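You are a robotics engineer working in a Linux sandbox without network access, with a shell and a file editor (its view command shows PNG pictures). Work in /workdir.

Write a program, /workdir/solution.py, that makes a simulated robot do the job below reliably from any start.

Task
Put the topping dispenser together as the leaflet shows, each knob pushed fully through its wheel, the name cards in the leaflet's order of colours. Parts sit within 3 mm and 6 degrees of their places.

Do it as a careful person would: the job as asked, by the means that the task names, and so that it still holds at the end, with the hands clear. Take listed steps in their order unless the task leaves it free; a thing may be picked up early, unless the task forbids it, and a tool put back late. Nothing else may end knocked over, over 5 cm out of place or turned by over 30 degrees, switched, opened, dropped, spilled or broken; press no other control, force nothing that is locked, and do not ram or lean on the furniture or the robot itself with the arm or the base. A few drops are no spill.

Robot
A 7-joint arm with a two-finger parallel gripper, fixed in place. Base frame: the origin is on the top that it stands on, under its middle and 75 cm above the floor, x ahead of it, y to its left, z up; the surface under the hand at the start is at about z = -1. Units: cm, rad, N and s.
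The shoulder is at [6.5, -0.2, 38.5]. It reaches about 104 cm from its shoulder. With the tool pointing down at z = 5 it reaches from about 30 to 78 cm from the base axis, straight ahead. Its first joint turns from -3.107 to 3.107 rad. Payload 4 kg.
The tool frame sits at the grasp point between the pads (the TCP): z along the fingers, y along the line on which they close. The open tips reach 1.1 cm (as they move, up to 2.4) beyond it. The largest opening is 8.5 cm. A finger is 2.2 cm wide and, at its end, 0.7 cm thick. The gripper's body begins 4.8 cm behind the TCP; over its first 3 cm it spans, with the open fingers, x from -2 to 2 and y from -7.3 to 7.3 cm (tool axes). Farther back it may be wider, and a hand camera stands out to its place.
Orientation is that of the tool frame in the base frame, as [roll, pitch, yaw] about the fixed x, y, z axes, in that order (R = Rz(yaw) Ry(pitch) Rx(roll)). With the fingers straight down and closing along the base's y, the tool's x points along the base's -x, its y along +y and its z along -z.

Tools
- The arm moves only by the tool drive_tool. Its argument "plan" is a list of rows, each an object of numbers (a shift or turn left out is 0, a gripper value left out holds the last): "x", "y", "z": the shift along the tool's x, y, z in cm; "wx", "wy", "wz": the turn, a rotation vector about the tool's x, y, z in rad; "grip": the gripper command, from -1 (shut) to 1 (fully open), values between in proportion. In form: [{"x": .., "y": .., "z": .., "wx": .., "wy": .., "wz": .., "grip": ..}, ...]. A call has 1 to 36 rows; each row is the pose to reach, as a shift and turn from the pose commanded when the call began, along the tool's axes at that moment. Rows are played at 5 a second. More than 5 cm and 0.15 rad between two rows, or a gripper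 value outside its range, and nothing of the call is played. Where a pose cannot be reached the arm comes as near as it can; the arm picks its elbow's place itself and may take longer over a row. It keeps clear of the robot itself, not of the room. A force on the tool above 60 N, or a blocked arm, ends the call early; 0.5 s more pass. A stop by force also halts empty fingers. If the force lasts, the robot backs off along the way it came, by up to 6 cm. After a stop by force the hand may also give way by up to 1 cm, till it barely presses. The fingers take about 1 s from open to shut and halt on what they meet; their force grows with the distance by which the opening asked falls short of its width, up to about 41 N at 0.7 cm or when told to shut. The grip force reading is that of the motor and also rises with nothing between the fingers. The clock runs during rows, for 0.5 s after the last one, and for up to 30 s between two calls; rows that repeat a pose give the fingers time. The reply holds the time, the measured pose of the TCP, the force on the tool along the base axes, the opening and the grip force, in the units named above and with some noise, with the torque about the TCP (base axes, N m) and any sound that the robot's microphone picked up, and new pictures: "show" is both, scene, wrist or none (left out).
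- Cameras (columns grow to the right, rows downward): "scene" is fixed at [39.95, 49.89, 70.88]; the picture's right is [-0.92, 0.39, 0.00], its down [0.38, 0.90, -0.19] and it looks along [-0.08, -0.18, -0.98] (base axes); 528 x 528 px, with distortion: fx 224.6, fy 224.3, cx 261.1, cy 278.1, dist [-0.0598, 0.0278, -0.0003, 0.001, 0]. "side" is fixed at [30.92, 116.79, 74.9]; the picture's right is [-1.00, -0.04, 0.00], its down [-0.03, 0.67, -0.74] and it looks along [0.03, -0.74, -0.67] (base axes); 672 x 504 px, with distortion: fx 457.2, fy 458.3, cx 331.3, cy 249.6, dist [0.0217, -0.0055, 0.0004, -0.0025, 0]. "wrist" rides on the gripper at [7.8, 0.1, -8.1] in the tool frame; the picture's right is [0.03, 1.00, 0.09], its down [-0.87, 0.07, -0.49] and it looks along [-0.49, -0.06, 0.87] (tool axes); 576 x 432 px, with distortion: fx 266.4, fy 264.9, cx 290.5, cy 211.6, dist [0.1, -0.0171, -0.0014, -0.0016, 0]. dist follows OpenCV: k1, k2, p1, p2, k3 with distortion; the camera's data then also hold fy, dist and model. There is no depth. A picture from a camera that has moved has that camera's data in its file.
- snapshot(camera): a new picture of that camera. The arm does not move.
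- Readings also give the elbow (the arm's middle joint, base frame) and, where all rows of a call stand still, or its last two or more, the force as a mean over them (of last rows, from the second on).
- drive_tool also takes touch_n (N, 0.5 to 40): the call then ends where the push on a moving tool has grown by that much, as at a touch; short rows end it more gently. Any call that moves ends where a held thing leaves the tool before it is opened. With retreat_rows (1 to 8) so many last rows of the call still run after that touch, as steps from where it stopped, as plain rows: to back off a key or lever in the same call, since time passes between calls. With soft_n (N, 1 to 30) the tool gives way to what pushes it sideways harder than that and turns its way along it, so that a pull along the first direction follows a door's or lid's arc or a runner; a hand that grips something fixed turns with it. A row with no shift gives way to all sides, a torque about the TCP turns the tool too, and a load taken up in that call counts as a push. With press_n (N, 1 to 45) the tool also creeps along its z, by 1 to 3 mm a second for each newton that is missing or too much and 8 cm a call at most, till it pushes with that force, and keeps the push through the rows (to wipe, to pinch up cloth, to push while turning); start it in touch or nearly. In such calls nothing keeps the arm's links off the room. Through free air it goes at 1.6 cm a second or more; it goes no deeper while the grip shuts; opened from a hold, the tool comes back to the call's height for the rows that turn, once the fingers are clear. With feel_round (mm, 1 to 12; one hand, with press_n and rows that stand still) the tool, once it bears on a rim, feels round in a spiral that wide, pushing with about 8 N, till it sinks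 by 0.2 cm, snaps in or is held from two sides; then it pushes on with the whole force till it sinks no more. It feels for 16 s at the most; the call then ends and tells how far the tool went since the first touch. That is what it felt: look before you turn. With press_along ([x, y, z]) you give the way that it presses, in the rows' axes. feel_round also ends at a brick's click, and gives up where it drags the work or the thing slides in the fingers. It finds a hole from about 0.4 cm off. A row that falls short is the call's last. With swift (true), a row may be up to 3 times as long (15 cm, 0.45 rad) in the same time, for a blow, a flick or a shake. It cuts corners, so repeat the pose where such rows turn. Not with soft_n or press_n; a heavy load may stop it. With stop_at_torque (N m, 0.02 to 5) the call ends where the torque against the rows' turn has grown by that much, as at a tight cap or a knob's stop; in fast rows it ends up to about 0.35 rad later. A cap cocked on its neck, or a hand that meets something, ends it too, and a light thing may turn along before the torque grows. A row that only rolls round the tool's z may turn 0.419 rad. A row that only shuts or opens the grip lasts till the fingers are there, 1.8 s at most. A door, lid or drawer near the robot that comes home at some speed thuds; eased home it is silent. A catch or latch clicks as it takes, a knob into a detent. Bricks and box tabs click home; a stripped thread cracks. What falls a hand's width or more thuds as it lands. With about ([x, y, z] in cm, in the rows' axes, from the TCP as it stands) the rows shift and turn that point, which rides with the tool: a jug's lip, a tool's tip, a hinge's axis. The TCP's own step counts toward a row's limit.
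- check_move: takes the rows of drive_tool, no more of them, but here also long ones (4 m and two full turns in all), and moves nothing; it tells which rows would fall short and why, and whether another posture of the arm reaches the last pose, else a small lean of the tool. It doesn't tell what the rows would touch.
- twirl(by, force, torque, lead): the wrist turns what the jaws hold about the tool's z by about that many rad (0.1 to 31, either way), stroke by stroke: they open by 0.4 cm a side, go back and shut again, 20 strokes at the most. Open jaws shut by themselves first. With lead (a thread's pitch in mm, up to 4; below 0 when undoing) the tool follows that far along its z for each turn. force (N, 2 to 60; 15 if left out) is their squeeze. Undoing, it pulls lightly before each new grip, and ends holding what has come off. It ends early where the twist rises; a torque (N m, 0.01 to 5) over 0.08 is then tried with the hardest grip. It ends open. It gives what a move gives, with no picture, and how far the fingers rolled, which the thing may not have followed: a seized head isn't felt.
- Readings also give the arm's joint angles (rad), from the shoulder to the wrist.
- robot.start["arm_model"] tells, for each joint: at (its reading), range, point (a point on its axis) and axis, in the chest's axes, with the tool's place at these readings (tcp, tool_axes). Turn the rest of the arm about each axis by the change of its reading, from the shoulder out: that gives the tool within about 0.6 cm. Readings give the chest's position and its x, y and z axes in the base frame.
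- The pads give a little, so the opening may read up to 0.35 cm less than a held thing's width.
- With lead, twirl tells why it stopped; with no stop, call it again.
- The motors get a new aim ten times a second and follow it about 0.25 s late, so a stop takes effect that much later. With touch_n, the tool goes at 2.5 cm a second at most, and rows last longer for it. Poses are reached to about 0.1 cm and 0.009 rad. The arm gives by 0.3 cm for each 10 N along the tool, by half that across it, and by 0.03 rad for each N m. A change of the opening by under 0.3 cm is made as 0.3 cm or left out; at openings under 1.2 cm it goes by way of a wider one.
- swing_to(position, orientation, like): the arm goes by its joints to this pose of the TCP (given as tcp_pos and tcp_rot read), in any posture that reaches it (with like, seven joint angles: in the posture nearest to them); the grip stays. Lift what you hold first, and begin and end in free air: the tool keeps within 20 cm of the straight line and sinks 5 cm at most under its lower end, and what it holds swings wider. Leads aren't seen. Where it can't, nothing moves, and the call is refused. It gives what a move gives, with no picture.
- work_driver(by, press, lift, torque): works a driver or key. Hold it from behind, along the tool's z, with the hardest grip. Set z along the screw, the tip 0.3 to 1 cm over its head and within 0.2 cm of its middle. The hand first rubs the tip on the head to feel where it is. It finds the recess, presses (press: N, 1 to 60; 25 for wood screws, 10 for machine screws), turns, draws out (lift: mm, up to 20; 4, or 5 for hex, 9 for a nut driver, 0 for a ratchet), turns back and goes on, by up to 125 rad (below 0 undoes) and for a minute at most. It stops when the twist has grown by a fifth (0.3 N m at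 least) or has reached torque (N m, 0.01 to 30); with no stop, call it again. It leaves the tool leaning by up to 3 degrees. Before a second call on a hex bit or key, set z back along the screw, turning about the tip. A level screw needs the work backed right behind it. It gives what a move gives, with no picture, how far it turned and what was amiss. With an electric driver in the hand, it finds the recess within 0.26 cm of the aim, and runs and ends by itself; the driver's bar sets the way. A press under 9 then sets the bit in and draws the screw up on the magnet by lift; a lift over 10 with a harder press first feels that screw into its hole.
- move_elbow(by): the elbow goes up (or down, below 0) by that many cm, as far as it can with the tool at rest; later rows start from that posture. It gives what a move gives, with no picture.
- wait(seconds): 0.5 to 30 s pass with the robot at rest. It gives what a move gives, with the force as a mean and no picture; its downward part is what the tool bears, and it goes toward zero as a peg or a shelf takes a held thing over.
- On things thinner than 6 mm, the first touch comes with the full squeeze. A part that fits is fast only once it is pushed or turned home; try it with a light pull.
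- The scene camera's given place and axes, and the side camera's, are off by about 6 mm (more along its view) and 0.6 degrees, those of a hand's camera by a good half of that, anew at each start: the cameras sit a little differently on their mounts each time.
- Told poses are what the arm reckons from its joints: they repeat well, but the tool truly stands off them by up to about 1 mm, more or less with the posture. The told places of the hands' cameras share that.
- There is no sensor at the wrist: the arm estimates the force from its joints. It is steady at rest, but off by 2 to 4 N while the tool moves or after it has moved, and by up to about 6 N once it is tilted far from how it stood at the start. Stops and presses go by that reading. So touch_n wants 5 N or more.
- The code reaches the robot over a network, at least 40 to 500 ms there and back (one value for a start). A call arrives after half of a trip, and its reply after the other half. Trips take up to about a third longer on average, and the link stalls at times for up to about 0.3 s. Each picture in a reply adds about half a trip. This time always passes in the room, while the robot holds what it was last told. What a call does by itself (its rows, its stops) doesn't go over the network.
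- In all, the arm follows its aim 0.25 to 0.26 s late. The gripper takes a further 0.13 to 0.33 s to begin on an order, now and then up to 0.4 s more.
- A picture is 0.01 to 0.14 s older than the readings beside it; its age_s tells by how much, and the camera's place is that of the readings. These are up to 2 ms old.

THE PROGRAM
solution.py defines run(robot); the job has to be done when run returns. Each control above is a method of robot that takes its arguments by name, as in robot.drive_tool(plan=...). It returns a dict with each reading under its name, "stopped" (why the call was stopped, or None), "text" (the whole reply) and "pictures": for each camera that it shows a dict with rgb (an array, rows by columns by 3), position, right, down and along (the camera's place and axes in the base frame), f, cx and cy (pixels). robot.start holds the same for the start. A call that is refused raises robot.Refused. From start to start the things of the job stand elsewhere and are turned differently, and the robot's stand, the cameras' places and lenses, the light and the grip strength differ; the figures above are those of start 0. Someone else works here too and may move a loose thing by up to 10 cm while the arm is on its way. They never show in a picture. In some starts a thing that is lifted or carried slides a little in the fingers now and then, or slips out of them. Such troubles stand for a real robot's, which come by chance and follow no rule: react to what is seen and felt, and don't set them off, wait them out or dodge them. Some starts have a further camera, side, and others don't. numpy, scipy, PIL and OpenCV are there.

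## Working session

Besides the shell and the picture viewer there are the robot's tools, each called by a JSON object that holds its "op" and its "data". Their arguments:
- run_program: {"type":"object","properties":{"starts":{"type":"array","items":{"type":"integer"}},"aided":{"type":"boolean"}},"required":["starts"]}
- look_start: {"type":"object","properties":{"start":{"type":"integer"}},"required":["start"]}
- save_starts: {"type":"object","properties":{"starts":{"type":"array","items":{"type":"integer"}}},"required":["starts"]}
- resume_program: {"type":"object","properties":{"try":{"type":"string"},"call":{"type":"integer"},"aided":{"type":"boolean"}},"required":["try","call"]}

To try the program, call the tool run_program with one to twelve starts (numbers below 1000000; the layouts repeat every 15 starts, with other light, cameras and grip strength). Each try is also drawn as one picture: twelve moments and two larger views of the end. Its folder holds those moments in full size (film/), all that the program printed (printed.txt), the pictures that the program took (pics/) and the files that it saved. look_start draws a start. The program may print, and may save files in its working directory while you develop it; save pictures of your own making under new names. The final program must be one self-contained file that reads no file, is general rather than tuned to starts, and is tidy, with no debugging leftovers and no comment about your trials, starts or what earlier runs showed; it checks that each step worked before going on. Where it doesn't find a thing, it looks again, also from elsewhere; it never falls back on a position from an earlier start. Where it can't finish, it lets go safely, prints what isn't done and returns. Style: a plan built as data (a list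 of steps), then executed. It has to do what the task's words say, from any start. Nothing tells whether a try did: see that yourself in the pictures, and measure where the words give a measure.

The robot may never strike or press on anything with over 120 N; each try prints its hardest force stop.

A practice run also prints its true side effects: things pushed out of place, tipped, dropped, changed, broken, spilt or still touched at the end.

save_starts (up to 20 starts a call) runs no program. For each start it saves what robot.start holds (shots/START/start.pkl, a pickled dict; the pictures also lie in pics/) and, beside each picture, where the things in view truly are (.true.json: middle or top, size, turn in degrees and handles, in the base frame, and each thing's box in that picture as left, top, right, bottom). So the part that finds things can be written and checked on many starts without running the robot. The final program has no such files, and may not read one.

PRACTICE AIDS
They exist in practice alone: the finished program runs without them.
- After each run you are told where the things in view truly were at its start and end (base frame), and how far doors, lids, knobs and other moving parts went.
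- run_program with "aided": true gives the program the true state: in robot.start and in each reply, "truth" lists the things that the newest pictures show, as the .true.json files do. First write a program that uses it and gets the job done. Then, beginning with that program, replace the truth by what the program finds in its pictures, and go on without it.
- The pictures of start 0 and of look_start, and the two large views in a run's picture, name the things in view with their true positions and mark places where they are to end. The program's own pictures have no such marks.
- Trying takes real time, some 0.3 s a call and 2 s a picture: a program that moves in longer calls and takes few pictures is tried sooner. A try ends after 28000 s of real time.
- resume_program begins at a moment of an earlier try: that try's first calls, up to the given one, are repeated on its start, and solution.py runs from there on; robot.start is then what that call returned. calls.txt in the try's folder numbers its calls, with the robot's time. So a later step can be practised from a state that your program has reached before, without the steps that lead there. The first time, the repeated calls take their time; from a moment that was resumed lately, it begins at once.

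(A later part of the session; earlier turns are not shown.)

```bash
cd /workdir && cat src/f_kinds.py src/g_bench.py
```

```text
# ----------------------------------------------------------------------------------------------
# How each kind of thing lies, is taken and goes in
# ----------------------------------------------------------------------------------------------

@dataclass(eq=False)
class Grasp:
    pose: np.ndarray  # of the tool, in the thing's frame
    width: float  # on which the fingers close
    opening: float  # with which they come
    cost: float


def pinches(contact, across, width, opening, depth, leans, copies=(np.eye(4),), cost=0.0):
    """Grasps that close along across on a contact, which then lies depth behind the fingertips.

    The fingers point down, leaned about the line on which they close by each of the leans (degrees).
    """
    grasps = []
    for lean, side, copy in itertools.product(leans, (1, -1), copies):
        along = rotation(across * lean * DEG) @ -Z
        pose = frame(contact - (tip_reach(width) - depth) * along, np.c_[np.cross(side * across, along), side * across, along])
        grasps.append(Grasp(copy @ pose, width, opening, cost))
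    return grasps


def pokes(contact, leans):
    """Tool poses at which the edge of the shut fingertips, leading along y, touches a contact."""
    edge = np.array([1.1, 0, tip_reach(0) - 0.45])
    return [frame(contact) @ turn(X, lean * DEG) @ turn(Z, math.pi / 2) @ POINTING_DOWN @ frame(-edge) @ side
            for lean in leans for side in turns(Z, 2)]


def lying(shape, *attitudes):
    """Each attitude, raised so that the shape rests on z = 0."""
    return [moved(attitude, -Z * apply(attitude, shape.corners)[:, 2].min()) for attitude in attitudes]


def both(first, second):
    return [a @ b for a in first for b in second]


@dataclass(eq=False)
class Kind:
    name: str
    shape: Shape
    hull: Shape  # what others keep clear of
    yaws: range  # degrees at which a search tries it
    rests: list = field(default_factory=lambda: [np.eye(4)])  # how it can lie on the table; the usual way first
    sign: Shape = None  # what a search looks for, if not all of it
    lookalikes: list = field(default_factory=lambda: [np.eye(4)])  # turns that a search doesn't tell apart
    twins: list = field(default_factory=lambda: [np.eye(4)])  # turns that leave it as it is
    glances: int = 2  # in how many views a search tries each spot
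    wobble: float = 0.3  # degrees by which it may lie off level
    margin: float = 0.4
    grasps: list = ()
    squeeze: float = 1.0  # cm by which the opening asked falls short of its width
    count: int = 3
    host: "Kind" = None
    seat: tuple = (0, 0, 0)  # its place in the host's frame
    way_in: tuple = (0, 0, 0)  # from where it is let go to where it is just free of the host
    short: tuple = (0, 0, 0)  # from its place to where it is let go; the rest is a push
    pushes: list = ()  # tool poses at which the shut fingers touch it for that push


def make_kinds():
    quarter, half = math.pi / 2, math.pi
    every_lean, upright = range(-180, 180, 15), np.eye(4)
    stand = Kind("stand", stand_shape(), Shape([box(17, 4.6, (0, STAND_TOP)), box(17, (-7.2, 0), (6.2, RAIL_TOP)),
                                                box(17, (-7.2, 0), (0, 0.4))]), range(0, 360, 8),
                 lookalikes=[shift(k * PITCH) for k in (0, -1, 1)], margin=0.15, count=1)
    tray = Kind("tray", tray_shape(), tray_shape(), range(0, 360, 10), margin=0.0,
                lookalikes=[upright, shift(y=-11.2) @ turn(Z, half)], count=1)
    leaflet = Kind("leaflet", leaflet_shape(), Shape([prism([(0, 0), (15, 26.3), (20, 26.3), (20, 0)], 0, 20.7)], 2),
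                   range(0, 360, 8), sign=leaflet_shape((0, 20.7), (0, 9.5)), glances=3, margin=1.0, count=1)

    catcher = Kind("crumb catcher", catcher_shape(), Shape([box(14.85, 5.6, (0, 1.6))]), range(0, 180, 6),
                   twins=turns(Z, 2), grasps=pinches(-5.45 * Y + 1.15 * Z, Y, 0.3, 2.4, 0.6, [0, -20, 20], turns(Z, 2)),
                   count=1, host=stand, seat=(0, -2.55, STAND_FLOOR), short=(0, -4.5, 0.2), way_in=(0, -5.7, 0),
                   pushes=pokes((0, -5.6, 0.7), [10, 17]))

    shape = chute_shape()
    walls = mirrored([box((2.5, 2.8), 2.8, (SPIGOT, CHUTE_TOP))], X) + mirrored([box(2.5, (2, 2.8), (SPIGOT, 6.3)),
                                                                               box(2.5, (2.5, 2.8), (6.3, CHUTE_TOP))], Y)
    chute = Kind("chute", shape, Shape(walls + [box(2.1, 1.6, (0, SPIGOT))]), range(0, 360, 15),
                 lying(shape, upright, turn(X, quarter), turn(X, half)), lookalikes=turns(Z, 4)[:2], twins=turns(Z, 2),
                 grasps=pinches(4.5 * Z, X, 5.6, 7.2, 1.2, every_lean, turns(Z, 4)[:2]),
                 host=stand, seat=(0, 0, STAND_TOP - SPIGOT), way_in=(0, 0, SPIGOT))

    shape = wheel_shape()
    wheel = Kind("wheel", shape, Shape([prism(polygon(2.3, 6), 1, 1.85), box(0.8, 2.4, 0.8)]), range(0, 180, 20),
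                 lying(shape, upright, turn(X, quarter)), lookalikes=turns(Z, 12)[:6],
                 twins=both(turns(Z, 2), turns(Y, 6)),
                 grasps=pinches(1.95 * Z, X, 2.45, 4.0, 0.65, range(-30, 31, 10), turns(Y, 6))
                 + pinches(0 * Z, Y, 4.8, 6.4, 0.9, every_lean, cost=1.0),
                 host=chute, seat=(0, 0, AXLE_HEIGHT), way_in=(0, 0, 3.6))

    shape = knob_shape()
    knob = Kind("knob", shape, Shape([prism(polygon(1.7, 8), 1, (-4.35, -2.4)), box(0.5, (-2.4, KNOB_TIP), 0.5)]),
                range(0, 360, 12), lying(shape, turn(X, -11 * DEG), turn(X, quarter)), twins=turns(Y, 6),
                lookalikes=[shift(y=KNOB_HEAD) @ turn(Z, k * 14 * DEG) @ shift(y=-KNOB_HEAD) for k in range(-3, 4)],
                wobble=2.5, margin=0.2,
                grasps=pinches(KNOB_HEAD * Y + 1.3 * Z, Y, 1.95, 3.1, 0.5, [0], turns(Y, 36)),
                host=chute, seat=(0, -2.8 - KNOB_SHOULDER, AXLE_HEIGHT), short=(0, -1.0, 0), way_in=(0, -4.7, 0),
                pushes=pokes((0, -4.35, 0), [10, 20, 30]))

    shape = hopper_shape()
    hopper = Kind("hopper", shape, Shape([box(3.25, 3.25, (0, 2)), box(4.3, 4.3, (2, HOPPER_TOP))]), range(0, 360, 15),
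                  lying(shape, upright, turn(X, quarter), turn(X, half)), twins=turns(Z, 4), glances=3, margin=0.3,
                  grasps=pinches(-4.15 * Y + 10 * Z, Y, 0.3, 2.6, 1.5, range(-50, 51, 10), turns(Z, 4)),
                  host=chute, seat=(0, 0, CHUTE_TOP - COLLAR_DEPTH), way_in=(0, 0, COLLAR_DEPTH))

    shape = lid_shape()
    lid = Kind("lid", shape, Shape([box(4.4, 4.4, (0, 1.3)), box(1.2, 1.2, (1.3, 3.3))]), range(0, 360, 15),
               lying(shape, upright, turn(X, half - 24 * DEG)), twins=turns(Z, 4),
               grasps=pinches(2.7 * Z, X, 2.4, 4.4, 0.85, range(-40, 41, 10), turns(Z, 24)[:12]),
               host=hopper, seat=(0, 0, HOPPER_TOP - LIP), way_in=(0, 0, LIP))

    cards = {}
    for colour, rgb in CARD_COLOURS.items():
        shape = card_shape(rgb)
        cards[colour] = Kind(colour + " card", shape, card_shape(rgb), range(0, 360, 12),
                             lying(shape, upright, turn(X, quarter)), twins=turns(Z, 2), margin=0.1,
                             grasps=pinches(2.75 * Z, X, 5.6, 6.4, 0.7, range(-60, 61, 5)), squeeze=0.3, count=1,
                             host=stand, seat=(0, SLOT_Y, RAIL_TOP - 1.3), way_in=(0, 0, 1.3))
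    return stand, tray, leaflet, catcher, chute, wheel, knob, hopper, lid, cards


STAND, TRAY, LEAFLET, CATCHER, CHUTE, WHEEL, KNOB, HOPPER, LID, CARDS = make_kinds()
ROBOT_PIECES = [box((-10, 12.5), (-12.5, 21.7), (-2, 11)), prism(polygon(5.2, 8) + SHOULDER[:2], 2, (11, 33)),
                prism(polygon(3.5, 8) + (-4.5, 17.2), 2, (11, 90))]
ROBOT = Kind("robot", Shape([Piece(piece.corners, finish=VAGUE) for piece in ROBOT_PIECES]), Shape(ROBOT_PIECES, 2),
             range(0), margin=0.8)

# ----------------------------------------------------------------------------------------------
# What is known to be on the table
# ----------------------------------------------------------------------------------------------

class Part(Body):
    def __init__(self, kind, pose):
        super().__init__(kind.shape, pose)
        self.kind, self.bay = kind, None

    @property
    def middle(self):
        return apply(self.place, self.kind.hull.middle)


class Room:
    """The hulls that the hand and what it holds have to keep clear of."""

    def __init__(self, parts, floor):
        self.floor, self.hulls = floor, [part.kind.hull for part in parts]
        self.inverses = [inverse(part.place) for part in parts]
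        self.margins = [part.kind.margin if part.on is None else 0.0 for part in parts]
        self.middles = np.array([apply(part.place, part.kind.hull.middle) for part in parts])
        self.radii = np.array([hull.radius for hull in self.hulls]) + self.margins

    def gap(self, pose, shape, most=2.0):
        """The least room round a shape at a pose, up to most."""
        most = min((shape.corners @ pose[2, :3]).min() + pose[2, 3] - self.floor, most)
        for k in np.flatnonzero(shape.distance(apply(inverse(pose), self.middles)) - self.radii < most):
            most = self.hulls[k].gap(shape, self.inverses[k] @ pose, most + self.margins[k]) - self.margins[k]
        return most


@dataclass
class Region:
    """Where a search looks: in squares round some spots."""
    spots: np.ndarray
    slide: float  # half the side of a square
    rests: list = None  # how the thing lies there, if not as it usually does on the table
    ground: list = ()
    height: float = 0.1  # by how much the table's height may be off


def squares(pose, x, y, slide, **more):
    """The region that covers a stretch of the table, given in the frame of a pose."""
    ticks = 2 * slide * np.arange(-8, 9)
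    spots = pose[:3, 3] + np.array(list(itertools.product(ticks, ticks, [0])))
    low, high = np.transpose([span(x), span(y)]) + [[-0.7 * slide], [0.7 * slide]]
    local = apply(inverse(pose), spots)[:, :2]
    return Region(spots[((local > low) & (local < high)).all(1)], slide, **more)


class Bench:
    """The things on the table, as the pictures have shown them."""

    SURE = 0.45

    def __init__(self):
        self.parts, self.stand, self.table = [Part(ROBOT, np.eye(4))], None, -1.0
        self.headroom = 0.0  # kept over the table for things that haven't been found yet

    def of(self, kind):
        return [part for part in self.parts if part.kind is kind]

    def loose(self, kind):
        return [part for part in self.of(kind) if part.on is None]

    def missing(self, kind):
        return kind.count - len(self.of(kind))

    def fitted(self, kind, bay):
        return next((part for part in self.of(kind) if part.bay == bay), None)

    def host(self, kind, bay):
        return self.stand if kind.host is STAND else self.fitted(kind.host, bay)

    def seat(self, kind, bay):
        """Where a part of a kind belongs in a bay."""
        return self.host(kind, bay).place @ shift(bay * PITCH if kind.host is STAND else 0) @ frame(kind.seat)

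    def room(self, *leave_out):
        return Room([part for part in self.parts if part not in leave_out], self.table + self.headroom)

    def level(self):
        """Sets the stand level, and takes the table's height from it."""
        self.stand.pose = frame(self.stand.pose[:3, 3]) @ turn(Z, heading(self.stand.pose))
        self.table = self.stand.pose[2, 3]

    def tiles(self, x, y, size):
        """The middles of squares that cover a stretch of the table, given in the stand's frame."""
        ticks = [np.linspace(low + size / 2, high - size / 2, math.ceil((high - low) / size)) for low, high in (x, y)]
        return apply(self.stand.pose, [(a, b, 0) for k, a in enumerate(ticks[0]) for b in ticks[1][::(-1) ** k]])

    def best_views(self, views, middle, radius, count):
        """The views that show a patch nearest, steepest and least hidden."""
        def badness(view):
            sight = view.pose[:3, 3] - middle
            return np.linalg.norm(sight) / min(unit(sight)[2], 0.9) ** 3 * (6 - 5 * view.share_seen(patch, screens))

        patch = middle + np.c_[np.vstack([polygon(radius, 10), polygon(radius / 2, 5)]), np.zeros(15)]
        screens = [part for part in self.parts if part.kind in (ROBOT, STAND, LEAFLET)]
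        return sorted((view for view in views if view.shows(view.project(middle))), key=badness)[:count]

    def settle(self, part, views, height=0.1, lookalikes=(np.eye(4),)):
        """Fits a loose part to some views, starting from each of some turns. Returns how well it agrees."""
        def belief(cm, degrees):
            return Belief(part, (cm, cm, height), (part.kind.wobble, part.kind.wobble, degrees), frame(part.middle))

        start, guesses, outcomes = part.pose, [], [(0.0, part.pose)]
        for lookalike in lookalikes:
            part.pose = start @ lookalike
            guesses.append((seek(views, belief(0.5, min(30 / part.shape.radius, 10)), self.parts), part.pose))
        for share, part.pose in sorted(guesses, key=lambda guess: -guess[0])[:2]:
            if share > 0.35:
                seek(views, belief(0.25, 15 / part.shape.radius), self.parts, 8)
                outcomes.append((fit([(view, part) for view in views], [belief(0.5, 5)], self.parts), part.pose))
        agreement, part.pose = max(outcomes, key=lambda outcome: outcome[0])
        return agreement

    def overlaps(self, part):
        return any(np.linalg.norm(other.middle - part.middle) < 2.2
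                   or other.kind.hull.distance(apply(inverse(other.place), [part.middle]))[0] < 0
                   for other in self.parts if other is not part and other.kind is not TRAY)

    def search(self, kind, views, region, count=1):
        """Looks for things of a kind in a region, and adds up to count of them."""
        sign, slide, candidates = kind.sign or kind.shape, region.slide, []
        for spot, rest in itertools.product(region.spots, region.rests or kind.rests[:1]):
            body = Body(sign, moved(rest, (*(spot - apply(rest, sign.middle))[:2], self.table)))
            for view in self.best_views(views, apply(body.pose, sign.middle), 0.7 * (slide + sign.radius), kind.glances):
                candidates += matches(view, body, distinct_yaws(kind, rest), slide, self.parts, region.ground)
        tried, found = [], []
        for likeness, pose in sorted(candidates, key=lambda candidate: -candidate[0]):
            part = Part(kind, pose)
            if len(tried) < 5 + 4 * count and not self.overlaps(part) and \
                    all(cm > 0.7 or rad > 0.2 for cm, rad in (apart(pose, other) for other in tried)):
                tried.append(pose)
                nearest = self.best_views(views, apply(pose, sign.middle), sign.radius, 3)
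                found.append((self.settle(part, nearest, region.height, kind.lookalikes), likeness, part))
        added = []
        for agreement, likeness, part in sorted(found, key=lambda entry: -entry[0] ** 2 * entry[1]):
            if agreement > self.SURE and len(added) < count and not self.overlaps(part):
                part.merit = agreement, likeness
                added.append(part)
                self.parts.append(part)
        return added


def distinct_yaws(kind, rest):
    """The kind's yaws, without those at which it would look as at an earlier one."""
    repeats = [rotation_vector((rest @ twin @ inverse(rest))[:3, :3]) for twin in kind.twins]
    period = min([abs(w[2]) for w in repeats if abs(w[2]) > 0.1 and math.hypot(*w[:2]) < 0.01] + [2 * math.pi])
    return [yaw * DEG for yaw in kind.yaws if yaw * DEG < period - 0.01]
```

```bash
cd /workdir && cat src/h_hand.py src/i_survey.py
```

```text
# ----------------------------------------------------------------------------------------------
# The hand: where it may go, and what its camera sees
# ----------------------------------------------------------------------------------------------

SIGHT = rotation(-15 * DEG * Y) @ Z  # between the fingertips and the top of the picture, in the tool frame
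LEANS = [np.eye(4)] + [turn(rotation(Z * way * DEG) @ X, lean * DEG)
                       for lean in (15, 30, 45) for way in range(0, 360, 45)]
ATTITUDES = both(turns(Z, 16), [POINTING_DOWN @ lean for lean in LEANS])


def within_reach(pose):
    """The pose, drawn in or pushed out as far as the arm needs."""
    out = pose[:3, 3] - WRIST_TO_TCP * pose[:3, 2] - SHOULDER
    radius = math.hypot(*out[:2])
    least, most = (math.sqrt(max(stretch ** 2 - out[2] ** 2, 16.0 ** 2)) for stretch in (27.0, 72.0))
    return moved(pose, out * (1, 1, 0) * (clamp(radius, least, most) / radius - 1))


class Hand:
    ROOMY = 1.5

    def __init__(self, robot, bench):
        self.arm, self.bench, self.camera = Arm(robot), bench, Camera()
        self.mount = inverse(self.arm.pose) @ told_pose(robot.start["pictures"]["wrist"])
        self.held = None

    def gap(self, pose, room):
        """The room round the hand and what it holds."""
        gap = room.gap(pose, hand_shape(round(self.arm.opening, 1)))
        return gap if self.held is None else room.gap(pose @ self.held.pose, self.held.kind.hull, gap)

    def route(self, goal):
        """The two corners of the lowest clear way to a pose that leads up, across and down."""
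        room, start, now = self.bench.room(), self.arm.pose, self.arm.joints
        needs = [min(self.gap(pose, room), self.ROOMY) - 0.2 for pose in (start, goal)]
        for height in (0, 8, 13, 18, 24, 30, 36, 44):
            up, down = (pose if pose[2, 3] > height - 1 else within_reach(moved(pose, Z * (height - pose[2, 3])))
                        for pose in (start, goal))
            if strain(joints_for(down)) < math.inf:
                across = sweep(up, now if up is start else now + wrapped(joints_for(up) - now), down)
                legs = ((steps_between(start, up, 3), needs[0]), (steps_between(down, goal, 3), needs[1]),
                        ([pose for pose, _ in across], min(needs) if len(across) < 3 else self.ROOMY - 0.2))
                if all(self.gap(pose, room) > need for leg, need in legs for pose in leg):
                    return up, down
        raise Trouble("there is no clear way for the hand")

    def go(self, goal):
        arm = self.arm
        up, down = self.route(goal)
        while up is not arm.pose and arm.follow([up]):
            up, down = self.route(goal)
        if not (up is arm.pose and arm.swing(down) and (down is goal or arm.follow([goal], 3, 1))):
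            raise Trouble(f"the arm didn't get there ({arm.stopped or 'out of reach'})")

    def look(self):
        picture = self.arm.robot.snapshot(camera="wrist")["pictures"]["wrist"]
        tool = told_pose(picture) @ inverse(self.mount)
        return View(picture, self.camera, [Body(finger_shape(round(self.arm.opening, 1)), tool)])

    def look_at(self, target, distance, dislike):
        """Looks at a point from the free pose that is least disliked."""
        room, now, options = self.bench.room(), self.arm.joints, []
        for attitude in ATTITUDES:
            pose = moved(attitude, target - attitude[:3, :3] @ (self.mount[:3, 3] + distance * SIGHT))
            joints = joints_for(pose)
            if strain(joints) < math.inf:
                options.append((dislike(pose) + 0.3 * strain(joints) + 0.1 * np.abs(joints - now).max(), pose))
        for _, pose in sorted(options, key=lambda option: option[0]):
            if self.gap(pose, room) > self.ROOMY:
                self.go(pose)
                return self.look()
        raise Trouble("the camera can't be brought into place")


def along(direction):
    """Dislikes poses by how far their line of sight is from a direction."""
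    return lambda pose: np.linalg.norm(pose[:3, :3] @ SIGHT - unit(np.array(direction, float)))


def unlike(earlier):
    """Dislikes poses by how like they are to one of some earlier ones."""
    return lambda pose: -min((np.linalg.norm(pose[2, :3] - other[2, :3]) + 0.5 * np.linalg.norm(pose[:2, 0] - other[:2, 0])
                              + np.linalg.norm(pose[:2, 2] - other[:2, 2]) for other in earlier), default=0)

# ----------------------------------------------------------------------------------------------
# The first look round
# ----------------------------------------------------------------------------------------------

BAYS = (-1, 0, 1)
WORK_AREA = (-52, 60), (-42, 24)  # in the stand's frame


class Survey:
    def __init__(self, hand):
        self.hand, self.bench, self.views = hand, hand.bench, []

    def take_stock(self):
        bench = self.bench
        bench.headroom = 29.0
        self.find_stand()
        self.overlook(33, 42, -Z)
        self.calibrate()
        if not self.find([LEAFLET], lambda kind: squares(bench.stand.pose, (-30, 66), (-6, 44), 14)):
            raise Trouble("the leaflet wasn't found")
        bench.headroom = 13.0
        self.circle_stand()
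        self.calibrate()
        self.find([TRAY, CATCHER, LID, CHUTE, WHEEL, HOPPER], self.anywhere)
        bench.headroom = 0.0
        for tray in bench.of(TRAY):
            for direction in ((0, 0.6, -1), (0, -0.4, -1)):
                self.glance(tray.middle, 26, along(tray.pose[:3, :3] @ direction))
            self.find([*CARDS.values(), KNOB], self.on_tray)

    def glance(self, target, distance, dislike):
        with contextlib.suppress(Trouble):
            self.views.append(self.hand.look_at(target, distance, dislike))

    def overlook(self, spacing, distance, direction):
        for spot in self.bench.tiles(*WORK_AREA, spacing):
            self.glance(spot, distance, along(self.bench.stand.pose[:3, :3] @ direction))

    def circle_stand(self):
        poses = []
        for bay in (0, 1, 1, 0, -1, -1):
            self.glance(apply(self.bench.stand.pose, (bay * 7, -2, 7)), 24, unlike(poses))
            poses.append(self.hand.arm.pose)

    def find_stand(self):
        """Sweeps high over the table till the stand shows."""
        bench, side = self.bench, math.copysign(1, self.hand.arm.pose[1, 3])
        region = squares(shift(34), 14, 42, 14, height=0.8)
        for bearing in (25, 60, -25, 0, -60, 90, -90):
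            facing = frame(SHOULDER * (1, 1, 0)) @ turn(Z, side * bearing * DEG)
            self.hand.go(facing @ shift(46, 0, 40) @ turn(Z, side * 90 * DEG) @ turn(Y, -15 * DEG) @ POINTING_DOWN)
            self.views.append(self.hand.look())
            for stand in bench.search(STAND, self.views[-1:], region):
                self.glance(stand.middle, 42, along(-Z))
                if bench.settle(stand, self.views[-1:], 0.8, STAND.lookalikes) > 0.6:
                    bench.stand = stand
                    return bench.level()
                bench.parts.remove(stand)
        raise Trouble("the stand wasn't found")

    def calibrate(self):
        """Finds the camera's error of mounting and the table's height from all views of the stand."""
        bench = self.bench
        beliefs = [Belief(bench.stand, 1.5, (0.02, 0.02, 3)), Belief(self.hand.camera, (0.3, 0.3, 0.6), 0.4)]
        for reaches in ((16, 12, 8, 5), (8, 4, 2.5, 2)):
            agreement = fit([(view, bench.stand) for view in self.views], beliefs, bench.parts, reaches)
        if agreement < bench.SURE:
            raise Trouble("the stand can't be made out")
        bench.level()

    def anywhere(self, kind):
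        return squares(self.bench.stand.pose, *WORK_AREA, 14 if kind.shape.radius > 10 else 7)

    def on_tray(self, kind):
        y, z, slide = (-7, 2.25, 4.5) if kind is KNOB else (0, 0.4, 2)
        tray, = self.bench.of(TRAY)
        return Region(apply(tray.pose, [(x, y, 0) for x in (-7.6, 0, 7.6)]), slide, [shift(z=z)], [tray])

    def find(self, kinds, where):
        """Searches the views for all things of some kinds, and takes more views while some are missing."""
        for direction in (None, (0.3, 0.4, -1), (-0.3, -0.3, -1)):
            if direction:
                self.overlook(25, 36, direction)
            for kind in kinds:
                if self.bench.missing(kind):
                    self.bench.search(kind, self.views, where(kind), self.bench.missing(kind))
            if not any(map(self.bench.missing, kinds)):
                return True
        return False

    def read_colours(self):
        """The cards' colours in the leaflet's picture from above, from left to right."""
        def hue(colour):
            return np.log(colour) - np.log(colour).mean()

        def colour_at(x, y, half_width):
            patch = np.stack([*np.meshgrid(np.linspace(-half_width, half_width, 25) + x, np.linspace(-0.15, 0.15, 5) + y),
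                              np.zeros((5, 25))], -1)
            return np.median(sample(view.rgb, view.project(apply(leaflet.pose @ LEAFLET_PAGE, patch))).mean(0), 0) + 1

        leaflet, = self.bench.of(LEAFLET)
        for direction, distance in (((0, 0.6, -1), 22), ((0.3, 0.4, -1), 19), ((-0.3, 0.9, -1), 25), ((0, 0.2, -1), 30)):
            self.glance(apply(leaflet.pose @ LEAFLET_PAGE, LEAFLET_STRIPS[1]), distance,
                        along(leaflet.pose[:3, :3] @ direction))
            view = self.views[-1]
            self.bench.settle(leaflet, [view] + self.bench.best_views(self.views[:-1], leaflet.middle, 15, 2))
            grey = np.median([colour_at(x, y, 0.6) for x, y, _ in np.array(LEAFLET_STRIPS[:2]) + 2.8 * X], 0)
            hues = [hue(colour_at(x, y, 1.2) / grey) for x, y, _ in LEAFLET_STRIPS]
            for order in itertools.permutations(CARD_COLOURS):
                if all(seen @ unit(hue(CARD_COLOURS[name])) > max(0.75 * np.linalg.norm(seen), 0.04)
                       for seen, name in zip(hues, order)):
                    return order
        raise Trouble("the leaflet's order of colours can't be read")
```

```bash
cd /workdir && cat src/j_choice.py src/k_job.py src/l_run.py
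```

```text
# ----------------------------------------------------------------------------------------------
# Choosing a part, a grasp and a way round to put it
# ----------------------------------------------------------------------------------------------

HOVER, LIFT, STANDOFF = 7.0, 2.5, 3.0


@dataclass
class Transfer:
    part: Part
    grasp: Grasp
    twin: np.ndarray
    cost: float


def backed(tool, cm=HOVER):
    return tool @ shift(z=-cm)


def release_opening(grasp):
    return max(grasp.width + 0.7, 1.3)


def effort(tool, offset):
    """How awkward it is to be at a pose, to back off from it and to move from it by an offset."""
    if tilt(tool) > 62 * DEG:
        return math.inf
    return 3 * tilt(tool) ** 2 + max(strain(joints_for(pose)) for pose in (tool, backed(tool), moved(tool, offset)))


def crowding(tool, offset, opening, room):
    """How near the hand comes to things meanwhile."""
    gap = 0.8
    for pose in (tool, *(backed(tool, cm) for cm in (1, 2.5, 4.5, HOVER)), moved(tool, offset / 2), moved(tool, offset)):
        gap = room.gap(pose, hand_shape(round(opening, 1)), gap)
        if gap < 0.08:
            return math.inf
    return 2 * (0.8 - gap) ** 2


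def best_transfer(bench, parts, goal, way_out, twins):
    """The easiest way to bring one of some parts to a goal in one grasp, or None."""
    options, takes, puts = [], {}, {}
    for grasp in parts[0].kind.grasps:
        starts = [(effort(part.place @ grasp.pose, LIFT * Z), part) for part in parts]
        if min(cost for cost, _ in starts) < math.inf:
            ends = [(effort(goal @ twin @ grasp.pose, way_out), twin) for twin in twins]
            options += [Transfer(part, grasp, twin, grasp.cost + start + end) for start, part in starts
                        for end, twin in ends if start + end < math.inf]
    best, rooms = None, {part: bench.room(part) for part in parts}
    for option in sorted(options, key=lambda option: option.cost):
        if best and option.cost > best.cost:
            break
        part, grasp = option.part, option.grasp
        take, put = part.place @ grasp.pose, goal @ option.twin @ grasp.pose
        if (part, grasp) not in takes:
            takes[part, grasp] = crowding(take, LIFT * Z, grasp.opening, rooms[part])
        if takes[part, grasp] < math.inf:
            key = put.round(3).tobytes(), grasp.width
            if key not in puts:
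                puts[key] = crowding(put, way_out, release_opening(grasp), rooms[part])
            option.cost += takes[part, grasp] + puts[key] + 0.03 * np.abs(joints_for(take) - joints_for(put)).max()
            if option.cost < (best.cost if best else math.inf):
                best = option
    return best

# ----------------------------------------------------------------------------------------------
# Fitting one part
# ----------------------------------------------------------------------------------------------

@dataclass
class Step:
    kind: Kind
    bay: int

    def __str__(self):
        return f"{self.kind.name} ({('middle', 'right', 'left')[self.bay]})"


PROBES = 0.08 * np.array([(0, 0), (0, 0), (1, 0), (-1, 0), (0, 1), (0, -1), (1.5, 1.5), (-1.5, -1.5), (1.5, -1.5),
                          (-1.5, 1.5)])


class Fitter:
    def __init__(self, hand):
        self.hand, self.arm, self.bench = hand, hand.arm, hand.bench

    def goal(self, step):
        """Where the part is let go, and the way out from there till it is just free."""
        seat = self.bench.seat(step.kind, step.bay)
        return seat @ frame(step.kind.short), seat[:3, :3] @ step.kind.way_in

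    def choose(self, step):
        goal, way_out = self.goal(step)
        transfer = best_transfer(self.bench, self.bench.loose(step.kind), goal, way_out + STANDOFF * unit(way_out),
                                 step.kind.twins)
        if transfer is None:
            raise Trouble("no grasp brings it there")
        return transfer

    def do(self, step):
        transfer = self.choose(step)
        self.take(transfer.part, transfer.grasp)
        self.bring(step, transfer.twin)
        self.insert(step, transfer.twin)
        self.let_go(transfer.grasp)
        transfer.part.ride(self.bench.stand)
        transfer.part.bay = step.bay
        if step.kind.pushes:
            self.push_home(step, transfer.part)
        return self.measure(step, transfer.part)

    def take(self, part, grasp):
        arm, hand, bench = self.arm, self.hand, self.bench
        arm.set_opening(grasp.opening)
        hand.go(backed(part.place @ grasp.pose))
        before = part.pose
        if bench.settle(part, [hand.look()], 0.05) < bench.SURE:
            part.pose = before
            raise Trouble("it isn't where it was")
        tool = part.place @ grasp.pose
        if not arm.follow([backed(tool, HOVER - 1.5), tool], touch_n=9):
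            raise Trouble("the fingers met something")
        arm.set_opening(grasp.width - part.kind.squeeze)
        if not -0.5 < arm.opening - grasp.width < 0.3:
            raise Trouble("the fingers didn't close on it")
        bench.parts.remove(part)
        off = difference(tool, arm.pose) * (1, 0, 1, 0, 1, 0)
        part.pose, hand.held = inverse(nudged(grasp.pose, off)), part
        arm.follow([moved(arm.pose, LIFT * Z)], 0.8, rest=1)
        self.see_held(hand.look())

    def see_held(self, view):
        """Finds how the held part sits between the fingers."""
        part = self.hand.held
        part.on = view.riders[0]
        belief = Belief(part, (0.15, 0.04, 0.15), (0.7, 3, 0.7), np.eye(4))
        seek([view], belief, self.bench.parts)
        return fit([(view, part)], [belief], self.bench.parts)

    def see_host(self, view, step):
        """Finds the stand, and the part on it that takes the step's."""
        bench, host = self.bench, self.bench.host(step.kind, step.bay)
        stand, others = bench.stand, bench.parts + [self.hand.held] * (self.hand.held is not None)
        stand.pose = frame((*stand.pose[:2, 3], bench.table)) @ turn(Z, heading(stand.pose))
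        belief = Belief(stand, (0.2, 0.2, 0.06), (0.1, 0.1, 0.7))
        seek([view], belief, others)
        agreement = fit([(view, stand)], [belief], others)
        if host is not stand:
            belief = Belief(host, (0.1, 0.1, 0.03), (0.3, 0.3, 1.5))
            seek([view], belief, others, 8)
            agreement = fit([(view, host)], [belief], others)
        return agreement

    def tool_for(self, step, twin, standoff=None):
        """The tool pose that has the held part at its goal, or free of its host by a standoff."""
        goal, way_out = self.goal(step)
        if standoff is not None:
            goal = moved(goal, way_out + standoff * unit(way_out))
        return goal @ twin @ inverse(self.hand.held.pose)

    def bring(self, step, twin):
        self.hand.go(self.tool_for(step, twin, STANDOFF))
        for _ in range(3):
            view = self.hand.look()
            self.see_held(view)
            self.see_host(view, step)
            tool = self.tool_for(step, twin, 0.5)
            cm, rad = apart(self.arm.pose, tool)
            if cm < 0.15 and rad < 0.02:
                break
            self.arm.follow([tool], rest=1, touch_n=9)

    def insert(self, step, twin):
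        """Leads the part in; where it meets a rim, it looks again and tries a little to one side."""
        arm, (goal, way_out) = self.arm, self.goal(step)
        sideways = np.array([np.cross(unit(way_out), goal[:3, 0]), goal[:3, 0]])
        for probe in PROBES:
            entry, end = (moved(self.tool_for(step, twin, standoff), probe @ sideways) for standoff in (0.4, None))
            arm.follow([entry], rest=1)
            arm.follow([end], 0.2, touch_n=8)
            if apart(arm.pose, end)[0] < 0.3:
                return
            arm.follow([entry], 0.5, rest=1)
            view = self.hand.look()
            self.see_held(view)
            self.see_host(view, step)
        raise Trouble("it didn't go in")

    def let_go(self, grasp):
        part, self.hand.held = self.hand.held, None
        part.pose, part.on = self.arm.pose @ part.pose, None
        self.bench.parts.append(part)
        self.arm.set_opening(release_opening(grasp))
        self.arm.follow([backed(self.arm.pose, 1), backed(self.arm.pose, 2.5), backed(self.arm.pose)], 2.5, rest=1)

    def push_home(self, step, part):
        arm, kind = self.arm, step.kind
        arm.set_opening(0)
        seat, room = self.bench.seat(kind, step.bay), self.bench.room(part)
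        back = seat[:3, 1] * (kind.short[1] - 1.0)
        poke = min(kind.pushes, key=lambda poke: effort(seat @ poke, back) + crowding(seat @ poke, back, 0, room)
                   + 0.05 * np.abs(joints_for(seat @ poke) - arm.joints).max())
        self.hand.go(backed(moved(seat @ poke, back), 3))
        self.measure(step, part)
        tool = self.bench.seat(kind, step.bay) @ poke
        arm.follow([moved(tool, back)], touch_n=9)
        arm.follow([moved(tool, 0.08 * seat[:3, 1])], 0.25, touch_n=9)
        arm.follow([moved(tool, -seat[:3, 1]), backed(moved(tool, -seat[:3, 1]), 5)], 2.5, rest=1)

    def measure(self, step, part):
        """Looks at a part that was put in; returns how well it shows and how far it is off its seat."""
        view = self.hand.look()
        self.see_host(view, step)
        seat = self.bench.seat(step.kind, step.bay)
        belief = Belief(part, 0.15, 2, part.pose @ frame(part.shape.middle))
        start, outcomes = part.pose, []
        for share in np.arange(0, 1.01, 0.25) if step.kind.pushes else [0]:
            part.pose = moved(start, share * (apply(inverse(self.bench.stand.pose), seat[:3, 3]) - start[:3, 3]))
            belief.pose = part.pose
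            seek([view], belief, self.bench.parts)
            outcomes.append((fit([(view, part)], [belief], self.bench.parts), part.pose))
        agreement, part.pose = max(outcomes, key=lambda outcome: outcome[0])
        return agreement, min((difference(seat, part.place @ twin) for twin in step.kind.twins),
                              key=lambda off: np.linalg.norm(off[3:]))

# ----------------------------------------------------------------------------------------------
# The job
# ----------------------------------------------------------------------------------------------

def make_plan(colours):
    """The leaflet's steps, in its order."""
    return ([Step(CATCHER, 0)] + [Step(kind, bay) for kind in (CHUTE, WHEEL, KNOB, HOPPER, LID) for bay in BAYS]
            + [Step(CARDS[colour], bay) for bay, colour in zip(BAYS, colours)])
```

```bash
cd /workdir && cat dev/lib.py dev/harness.py dev/full.py dev/ed.py dev/lg.sh; cat solution.py; ls runs; ls v | head -30
```

```text
import os
for _k in ("OMP_NUM_THREADS","OPENBLAS_NUM_THREADS"): os.environ[_k]="1"
import glob,pickle,json,sys,os
from PIL import Image
_src=''.join(open(f).read() for f in sorted(glob.glob('/workdir/src/*.py')))
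import hashlib
_f=f'/tmp/src_{hashlib.md5(_src.encode()).hexdigest()[:4]}.py'; open(_f,'w').write(_src)
exec(compile(_src,_f,'exec'))
np.set_printoptions(precision=3,suppress=True,linewidth=170)
def tool_of(o): return frame(o['tcp_pos'],Rotation.from_euler('xyz',o['tcp_rot']).as_matrix())
def pkv(run,n,cam):
    f=glob.glob(f'/workdir/runs/{run}*/m_{n:02d}_*.pkl')[0]
    o=pickle.load(open(f,'rb'))
    v=View(list(o['pictures'].values())[0],cam,[Body(Shape(fingers(o['gripper_width']),0.25),tool_of(o))]); v.o=o; v.name=f.split('/')[-1]
    return v
def overlay(view,bodies,others=(),sc=2,crop=True,gamma=0.8):
    im=cv2.resize(view.rgb,None,fx=sc,fy=sc,interpolation=cv2.INTER_CUBIC); im=(255*(im/255.)**gamma).astype(np.uint8)
    allp=[]
    for b in bodies:
        o=Outline(view,b,others,most=2000)
        if not len(o.points): continue
        o.search(2.5); r=o.residuals()[0]; px=o.locate()[1]; allp.append(px)
        for p,s,m in zip(px,o.strength,r):
            col=(255,0,0) if s==0 else (0,255,0) if abs(m)<0.7 else (255,255,0)
            q=(p+0.5)*sc-0.5
            cv2.circle(im,(int(round(q[0])),int(round(q[1]))),1,col,-1)
    if crop and allp:
        a=np.vstack(allp); lo=np.maximum(a.min(0)-25,0)*sc; hi=(a.max(0)+25)*sc
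        im=im[int(lo[1]):int(hi[1]),int(lo[0]):int(hi[0])]
    return np.ascontiguousarray(im)
def mont(ims,cols,sc,out):
    ims=[cv2.resize(i,None,fx=sc,fy=sc,interpolation=cv2.INTER_CUBIC if sc>1 else cv2.INTER_AREA) if sc!=1 else i for i in ims]
    rows=[ims[i:i+cols] for i in range(0,len(ims),cols)]
    W=np.zeros((sum(max(i.shape[0] for i in r) for r in rows),max(sum(i.shape[1] for i in r) for r in rows),3),np.uint8); y=0
    for r in rows:
        x=0
        for i in r: W[y:y+i.shape[0],x:x+i.shape[1]]=i; x+=i.shape[1]
        y+=max(i.shape[0] for i in r)
    Image.fromarray(W).save('/workdir/v/'+out)
def plane(v,pose,ax,at,ur,vr,s=40,grid=1.0,gamma=0.7):
    """view rectified on the plane axis ax = at of pose; first other axis to the right, second upward"""
    a=np.arange(ur[0],ur[1],1/s);b=np.arange(vr[1],vr[0],-1/s)
    A,B=np.meshgrid(a,b); P=np.insert(np.stack([A,B],-1),ax,at,axis=-1)
    uv=v.project(apply(pose,P)).astype(np.float32)
    im=cv2.remap(v.rgb,uv[...,0],uv[...,1],cv2.INTER_CUBIC); im=(255*(im/255.)**gamma).astype(np.uint8)
    xs=np.arange(np.ceil(ur[0]/grid)*grid,ur[1],grid); ys=np.arange(np.ceil(vr[0]/grid)*grid,vr[1],grid)
    for x in xs:
        for y in ys:
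            cv2.drawMarker(im,(int(round((x-ur[0])*s)),int(round((vr[1]-y)*s))),(255,0,255) if abs(x)<1e-6 or abs(y)<1e-6 else (255,255,0),cv2.MARKER_CROSS,5,1)
        cv2.putText(im,f'{x:g}',(int((x-ur[0])*s)-4,12),0,0.4,(255,0,0),1)
    for y in ys: cv2.putText(im,f'{y:g}',(1,int((vr[1]-y)*s)+4),0,0.4,(255,0,0),1)
    return im
def edge_report(sight,others=(),reach=4,minn=6):
    """per straight edge: the 2-dof offset that the views ask for"""
    G={}
    for v,b in sight:
        o=Outline(v,b,others,most=5000)
        if not len(o.points): continue
        o.search(reach); r,J,_=o.residuals()
        for p,t,s,m,j in zip(o.points,o.tangents,o.strength,r,J):
            if s<0.3: continue
            t=t*np.sign(t[np.abs(t).argmax()]); base=p-t*(p@t)
            G.setdefault((tuple(t.round(2)+0.),tuple(base.round(2)+0.)),[]).append((m,*j[:3]))
    for k,L in sorted(G.items()):
        if len(L)<minn: continue
        L=np.array(L); w=np.ones(len(L))
        for _ in range(6):
            N=L[:,1:].T@(L[:,1:]*w[:,None])+np.eye(3)*4; d=np.linalg.solve(N,L[:,1:].T@(L[:,0]*w)); w=1/(1+((L[:,0]-L[:,1:]@d)/0.5)**2)
        print(np.array(k[0]),np.array(k[1]),'n',len(L),'->',(np.array(k[1])+d).round(2),'sd',np.sqrt(np.diag(np.linalg.inv(N))).round(2))
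def rest(x,y,z,yaw): return shift(x,y,z)@turn(Z,yaw*DEG)
def truth(s):
    T={}
    for f in glob.glob(f'/workdir/shots/{s%15}/pics/*.true.json'):
        for t in json.load(open(f))['things']: T[(t['name'],tuple(t['centre']))]=t
    return list(T.values())
def true_stand(s):
    t=[t for t in truth(s) if 'stand' in t['name']][0]
    return rest(t['centre'][0],t['centre'][1],t['foot_top_z'][0],t['yaw'])@shift(0,1.3,0)

KINDS={k.name:k for k in [STAND,TRAY,LEAFLET,CATCHER,CHUTE,WHEEL,KNOB,HOPPER,LID,ROBOT,*CARDS.values()]}
class Proxy:
    """records the calls"""
    def __init__(s,robot,n=0): s.r=robot; s.start=robot.start; s.Refused=robot.Refused; s.n=n; s.log=open('log.txt','w',buffering=1); s.rec=open('rec.pkl','wb'); s.dump('start',{},robot.start); s.t=0
    def dump(s,name,kw,o):
        if 'wrist' in o.get('pictures',{}): os.makedirs('mine',exist_ok=True); cv2.imwrite(f'mine/{s.n:03d}.png',np.asarray(o['pictures']['wrist']['rgb'],np.uint8)[...,::-1],[cv2.IMWRITE_PNG_COMPRESSION,1])
        o=dict(o); o['pictures']={c:{k:v for k,v in p.items() if k!='rgb'} for c,p in o.get('pictures',{}).items()}
        pickle.dump((s.n,name,kw,o),s.rec); s.rec.flush()
    def say(s,*a): print(f'[{s.n} {s.t:.0f}s]',*a,file=s.log)
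    def __getattr__(s,name):
        def call(**kw):
            o=getattr(s.r,name)(**kw); s.n+=1; s.dump(name,kw,o); s.t=o.get('time',s.t)
            if name!='snapshot':
                s.say('   ',name,len(kw.get('plan',[])),{k:v for k,v in kw.items() if k!='plan'} or '',np.round(o['tcp_pos'],2),'F',o['force'],'w',o['gripper_width'],o['grip_force'],o['stopped'] or '')
            return o
        return call
def records(run):
    d=glob.glob(f'/workdir/runs/{run}*')[0]; f=open(d+'/rec.pkl','rb'); R={}
    while True:
        try: n,name,kw,o=pickle.load(f)
        except EOFError: return d,R
        R[n]=(name,kw,o)
def picture(d,R,n):
    p=dict(R[n][2]['pictures']['wrist']); p['rgb']=np.array(Image.open(f'{d}/mine/{n:03d}.png').convert('RGB')); return p
def all_views(run,cam):
    d,R=records(run); mount=inverse(tool_of(R[0][2]))@told_pose(R[0][2]['pictures']['wrist']); V={}; w=8.5
    for n,(name,kw,o) in R.items():
        w=o.get('gripper_width',w)
        if name=='snapshot':
            p=picture(d,R,n); V[n]=View(p,cam,[Body(finger_shape(round(w,1)),told_pose(p)@inverse(mount))]); V[n].n=n
    return V
def calibrated(run):
    s=int(run.split('start')[1]); cam=Camera(); B=Bench(); V=all_views(run,cam); vs=list(V.values())[:22]
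    B.stand=Part(STAND,true_stand(s)); B.parts.append(B.stand)
    bel=[Belief(B.stand,1.5,(0.02,0.02,3)),Belief(cam,(0.3,0.3,0.6),0.4)]
    for r in ((16,12,8,5),(8,4,2.5,2)): a=fit([(v,B.stand) for v in vs],bel,B.parts,r)
    B.level(); return s,cam,B,V
def true_parts(s,kind,table):
    z={'wheel':2.05,'knob':2.25,'card':0.4}.get(kind.name.split()[-1],0)
    return [Part(kind,rest(*t['centre'][:2],table+z,t['yaw'])) for t in truth(s) if t['name'].endswith(kind.name.split()[-1])]
from lib import *
import lib,traceback,time
R=None
def fmt(d): return ' '.join(f'{x:.2f}' for x in d[:3])+' / '+' '.join(f'{x/DEG:.1f}' for x in d[3:])
def name(t): return getattr(getattr(t,'kind',None),'name',type(t).__name__)
def save_state(h,tag,**extra):
    B=h.bench
    pickle.dump(dict(parts=[(p.kind.name,p.pose,p.bay,p.on is not None) for p in B.parts],table=B.table,cam=h.camera.pose,mount=h.mount,grip=h.arm.grip,
        reply={k:v for k,v in h.arm.reply.items() if k!='pictures'},held=h.held and (h.held.kind.name,h.held.pose),**extra),open(f'mine/{tag}.pkl','wb'))
def load_state(f,robot=None):
    S=pickle.load(open(f,'rb')); B=Bench(); B.parts=[Part(KINDS[n],p) for n,p,_,_ in S['parts']]; B.table=S['table']
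    B.stand=(B.of(STAND)+[None])[0]
    for p,(_,_,bay,on) in zip(B.parts,S['parts']): p.bay=bay; p.on=B.stand if on else None
    h=Hand.__new__(Hand); h.bench=B; h.camera=Camera(); h.camera.pose=S['cam']; h.mount=S['mount']; h.held=S['held'] and Part(KINDS[S['held'][0]],S['held'][1])
    h.arm=Arm.__new__(Arm); h.arm.robot=robot; h.arm.grip=S['grip']; h.arm.note(dict(S['reply'],stopped=None))
    return h,S
def instrument(r):
    def wrap(cls,m,after):
        f=getattr(cls,m)
        def g(self,*a,**k):
            post=after(self,*a)
            try: out=f(self,*a,**k)
            except Trouble as t:
                if not getattr(t,'said',0): r.say('TROUBLE in',m,repr(t)); t.said=1
                raise
            if post: post(out)
            return out
        setattr(cls,m,g)
    def held(s,v,*a):
        p=s.hand.held.pose
        return lambda o:(r.say('  held',o and round(o,2),fmt(difference(inverse(s.hand.held.pose),inverse(p)))),save_state(s.hand,f'{r.n:03d}'))
    def host(s,v,step):
        st=s.bench.stand; h=s.bench.host(step.kind,step.bay); a,b=st.pose,h.pose
        return lambda o:(r.say('  host',o and round(o,2),'stand',fmt(difference(a,st.pose)),'| '+fmt(difference(b,h.pose)) if h is not st else ''),save_state(s.hand,f'{r.n:03d}'))
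    def settle(s,part,views,*a):
        p=part.pose
        if part in s.parts: return lambda o:(r.say('  settle',part.kind.name,round(o,2),fmt(difference(p,part.pose))),save_state(r.hand,f'{r.n:03d}'))
    wrap(Fitter,'see_held',held); wrap(Fitter,'see_host',host); wrap(Bench,'settle',settle)
    wrap(Fitter,'measure',lambda s,step,*a:lambda o:(r.say('  measure',round(o[0],2),fmt(o[1])),save_state(s.hand,f'{r.n:03d}')))
    wrap(Fitter,'take',lambda s,p,g:r.say(' take',p.kind.name,p.place[:3,3].round(1),'tilt',round(tilt(p.place@g.pose)/DEG),'w',g.width))
    def ins(s,step,twin,*a):
        tool=s.tool_for(step,twin); r.say(' insert tilt',round(tilt(tool)/DEG),tool[:3,3].round(2)); seat=s.bench.seat(step.kind,step.bay)
        return lambda o:r.say(' inserted',(s.arm.pose[:3,3]-tool[:3,3])@seat[:3,:3])
    wrap(Fitter,'insert',ins)
    wrap(Bench,'search',lambda s,k,*a:lambda o:r.say(' search',k.name,[(p.middle.round(0).tolist(),np.round(getattr(p,'merit',0),2).tolist()) for p in o],f'cpu {time.process_time():.0f}'))
    def rec(s,*a):
        return None
    wrap(Hand,'go',lambda *a:None); wrap(Hand,'look_at',lambda *a:None)
    wrap(Hand,'look',lambda s:lambda o:save_state(s,f'{r.n:03d}'))
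def scene_at(run,n):
    """the view of call n, with the state after its fits"""
    d,R=records(run); h,S=load_state(f'{d}/mine/{n:03d}.pkl'); p=picture(d,R,n)
    v=View(p,h.camera,[Body(finger_shape(round(h.arm.opening,1)),told_pose(p)@inverse(h.mount))]); v.n=n
    if h.held: h.held.on=v.riders[0]
    return h,v
def show(run,ns,cols=3,sc=0.9,out='a.png',zoom=1,raw=False):
    ims=[]
    for n in ns:
        r=run
        if isinstance(n,tuple): r,n=n
        h,v=scene_at(r,n); P=h.bench.parts+[h.held]*bool(h.held)
        im=overlay(v,[] if raw else [p for p in P if p.kind not in (ROBOT,LEAFLET)],P,sc=zoom,crop=False)
        if zoom>1:
            c=np.int32(v.project(apply(v.riders[0].pose,(0,0,4)))*zoom); x,y=np.clip(c-(288,216),0,np.array(im.shape[1::-1])-(576,432)); im=np.ascontiguousarray(im[y:y+432,x:x+576])
        cv2.putText(im,f'{r} {n}',(5,20),0,0.6,(255,0,255),2); ims.append(im)
    mont(ims,cols,sc,out)
def crops(run,ns,box,sc=2,cols=3,out='a.png',gamma=0.8):
    d,R=records(run); ims=[]
    for n in ns:
        im=np.ascontiguousarray(picture(d,R,n)['rgb'][box[1]:box[3],box[0]:box[2]]); im=cv2.resize(im,None,fx=sc,fy=sc,interpolation=cv2.INTER_CUBIC); im=(255*(im/255.)**gamma).astype(np.uint8); cv2.putText(im,f'{n}',(5,20),0,0.6,(255,0,255),2); ims.append(im)
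    mont(ims,cols,1,out)
import sys
sys.path.insert(0,'/workdir/dev')
from harness import *
def run(robot):
  r=Proxy(robot); B=Bench(); h=r.hand=Hand(r,B); S=Survey(h); instrument(r)
  try:
    S.take_stock(); colours=S.read_colours(); r.say(colours); F=Fitter(h)
    for k,step in enumerate(make_plan(colours)):
        r.say('STEP',k,step); save_state(h,f'step{k}',colours=colours,n=r.n)
        F.do(step)
  except Exception as e:
    r.say(traceback.format_exc()); print(repr(e)); h.look()
def sub(f,a,b,n=1):
    f='/workdir/'+(f if '/' in f else 'src/'+f)
    s=open(f).read(); assert s.count(a)>=1,(f,a); assert n==0 or s.count(a)==1,(f,a,'many'); open(f,'w').write(s.replace(a,b))
#!/bin/bash
# lg.sh run from-pattern to-pattern
awk -v a="$2" -v b="${3:-ZZZZ}" '$0~a{p=1} $0~b{if(p)exit} p' /workdir/runs/$1/log.txt | grep -v "swing_to" | awk '!/drive_tool/ || /touch_n|press_n|soft_n|stopped|left/' | sed "s/the force on the tool changed by as much.*/TOUCH/; s/drive_tool//; s/{'touch_n': \([0-9]*\)}/t\1/; s/-0\.00/0/g; s/0\.00/0/g; s/-0\.0 /0 /g; s/ 0\.0 / 0 /g; s/  */ /g" | cut -c1-${W:-150}
import sys
sys.path.insert(0,'/workdir/dev')
from harness import *
def run(robot):
  r=Proxy(robot,204); h,S=load_state('/workdir/runs/013_start7/mine/195.pkl',r); r.hand=h; arm=h.arm
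  A=h.bench.stand.pose[:3,:3]; arm.note(robot.start)
  arm.follow([moved(arm.pose,-0.3*A[:,1])],rest=2); arm.follow([moved(arm.aim,8*Z)],0.4,rest=2); h.look()
  arm.follow([moved(arm.aim,-22*A[:,1]-6*Z)],1,rest=2); p=arm.aim
  for a in (30,60,85):
    arm.follow([frame(p[:3,3],rotation(-A[:,0]*a*DEG)@p[:3,:3])],rest=10); h.look()
  p=arm.aim; arm.follow([moved(p,4*Z),p]*5,rest=10); h.look()
002_start2
003_start0
004_start7
006_start14
007_start14
008_start14
009_start15
009_start16
009_start17
009_start18
010_start0
010_start1
010_start2
010_start3
010_start4
010_start5
010_start6
010_start7
011_start0
011_start1
011_start4
011_start5
011_start8
011_start9
012_start10
012_start12
012_start7
013_start12
013_start7
014_start7
015_start7
016_start7
017_start7
018_start7
019_start7
020_start7
021_start7
a.png
b.png
c.png
sc0.png
sc1.png
sc2.png
t1.png
t2.png
```

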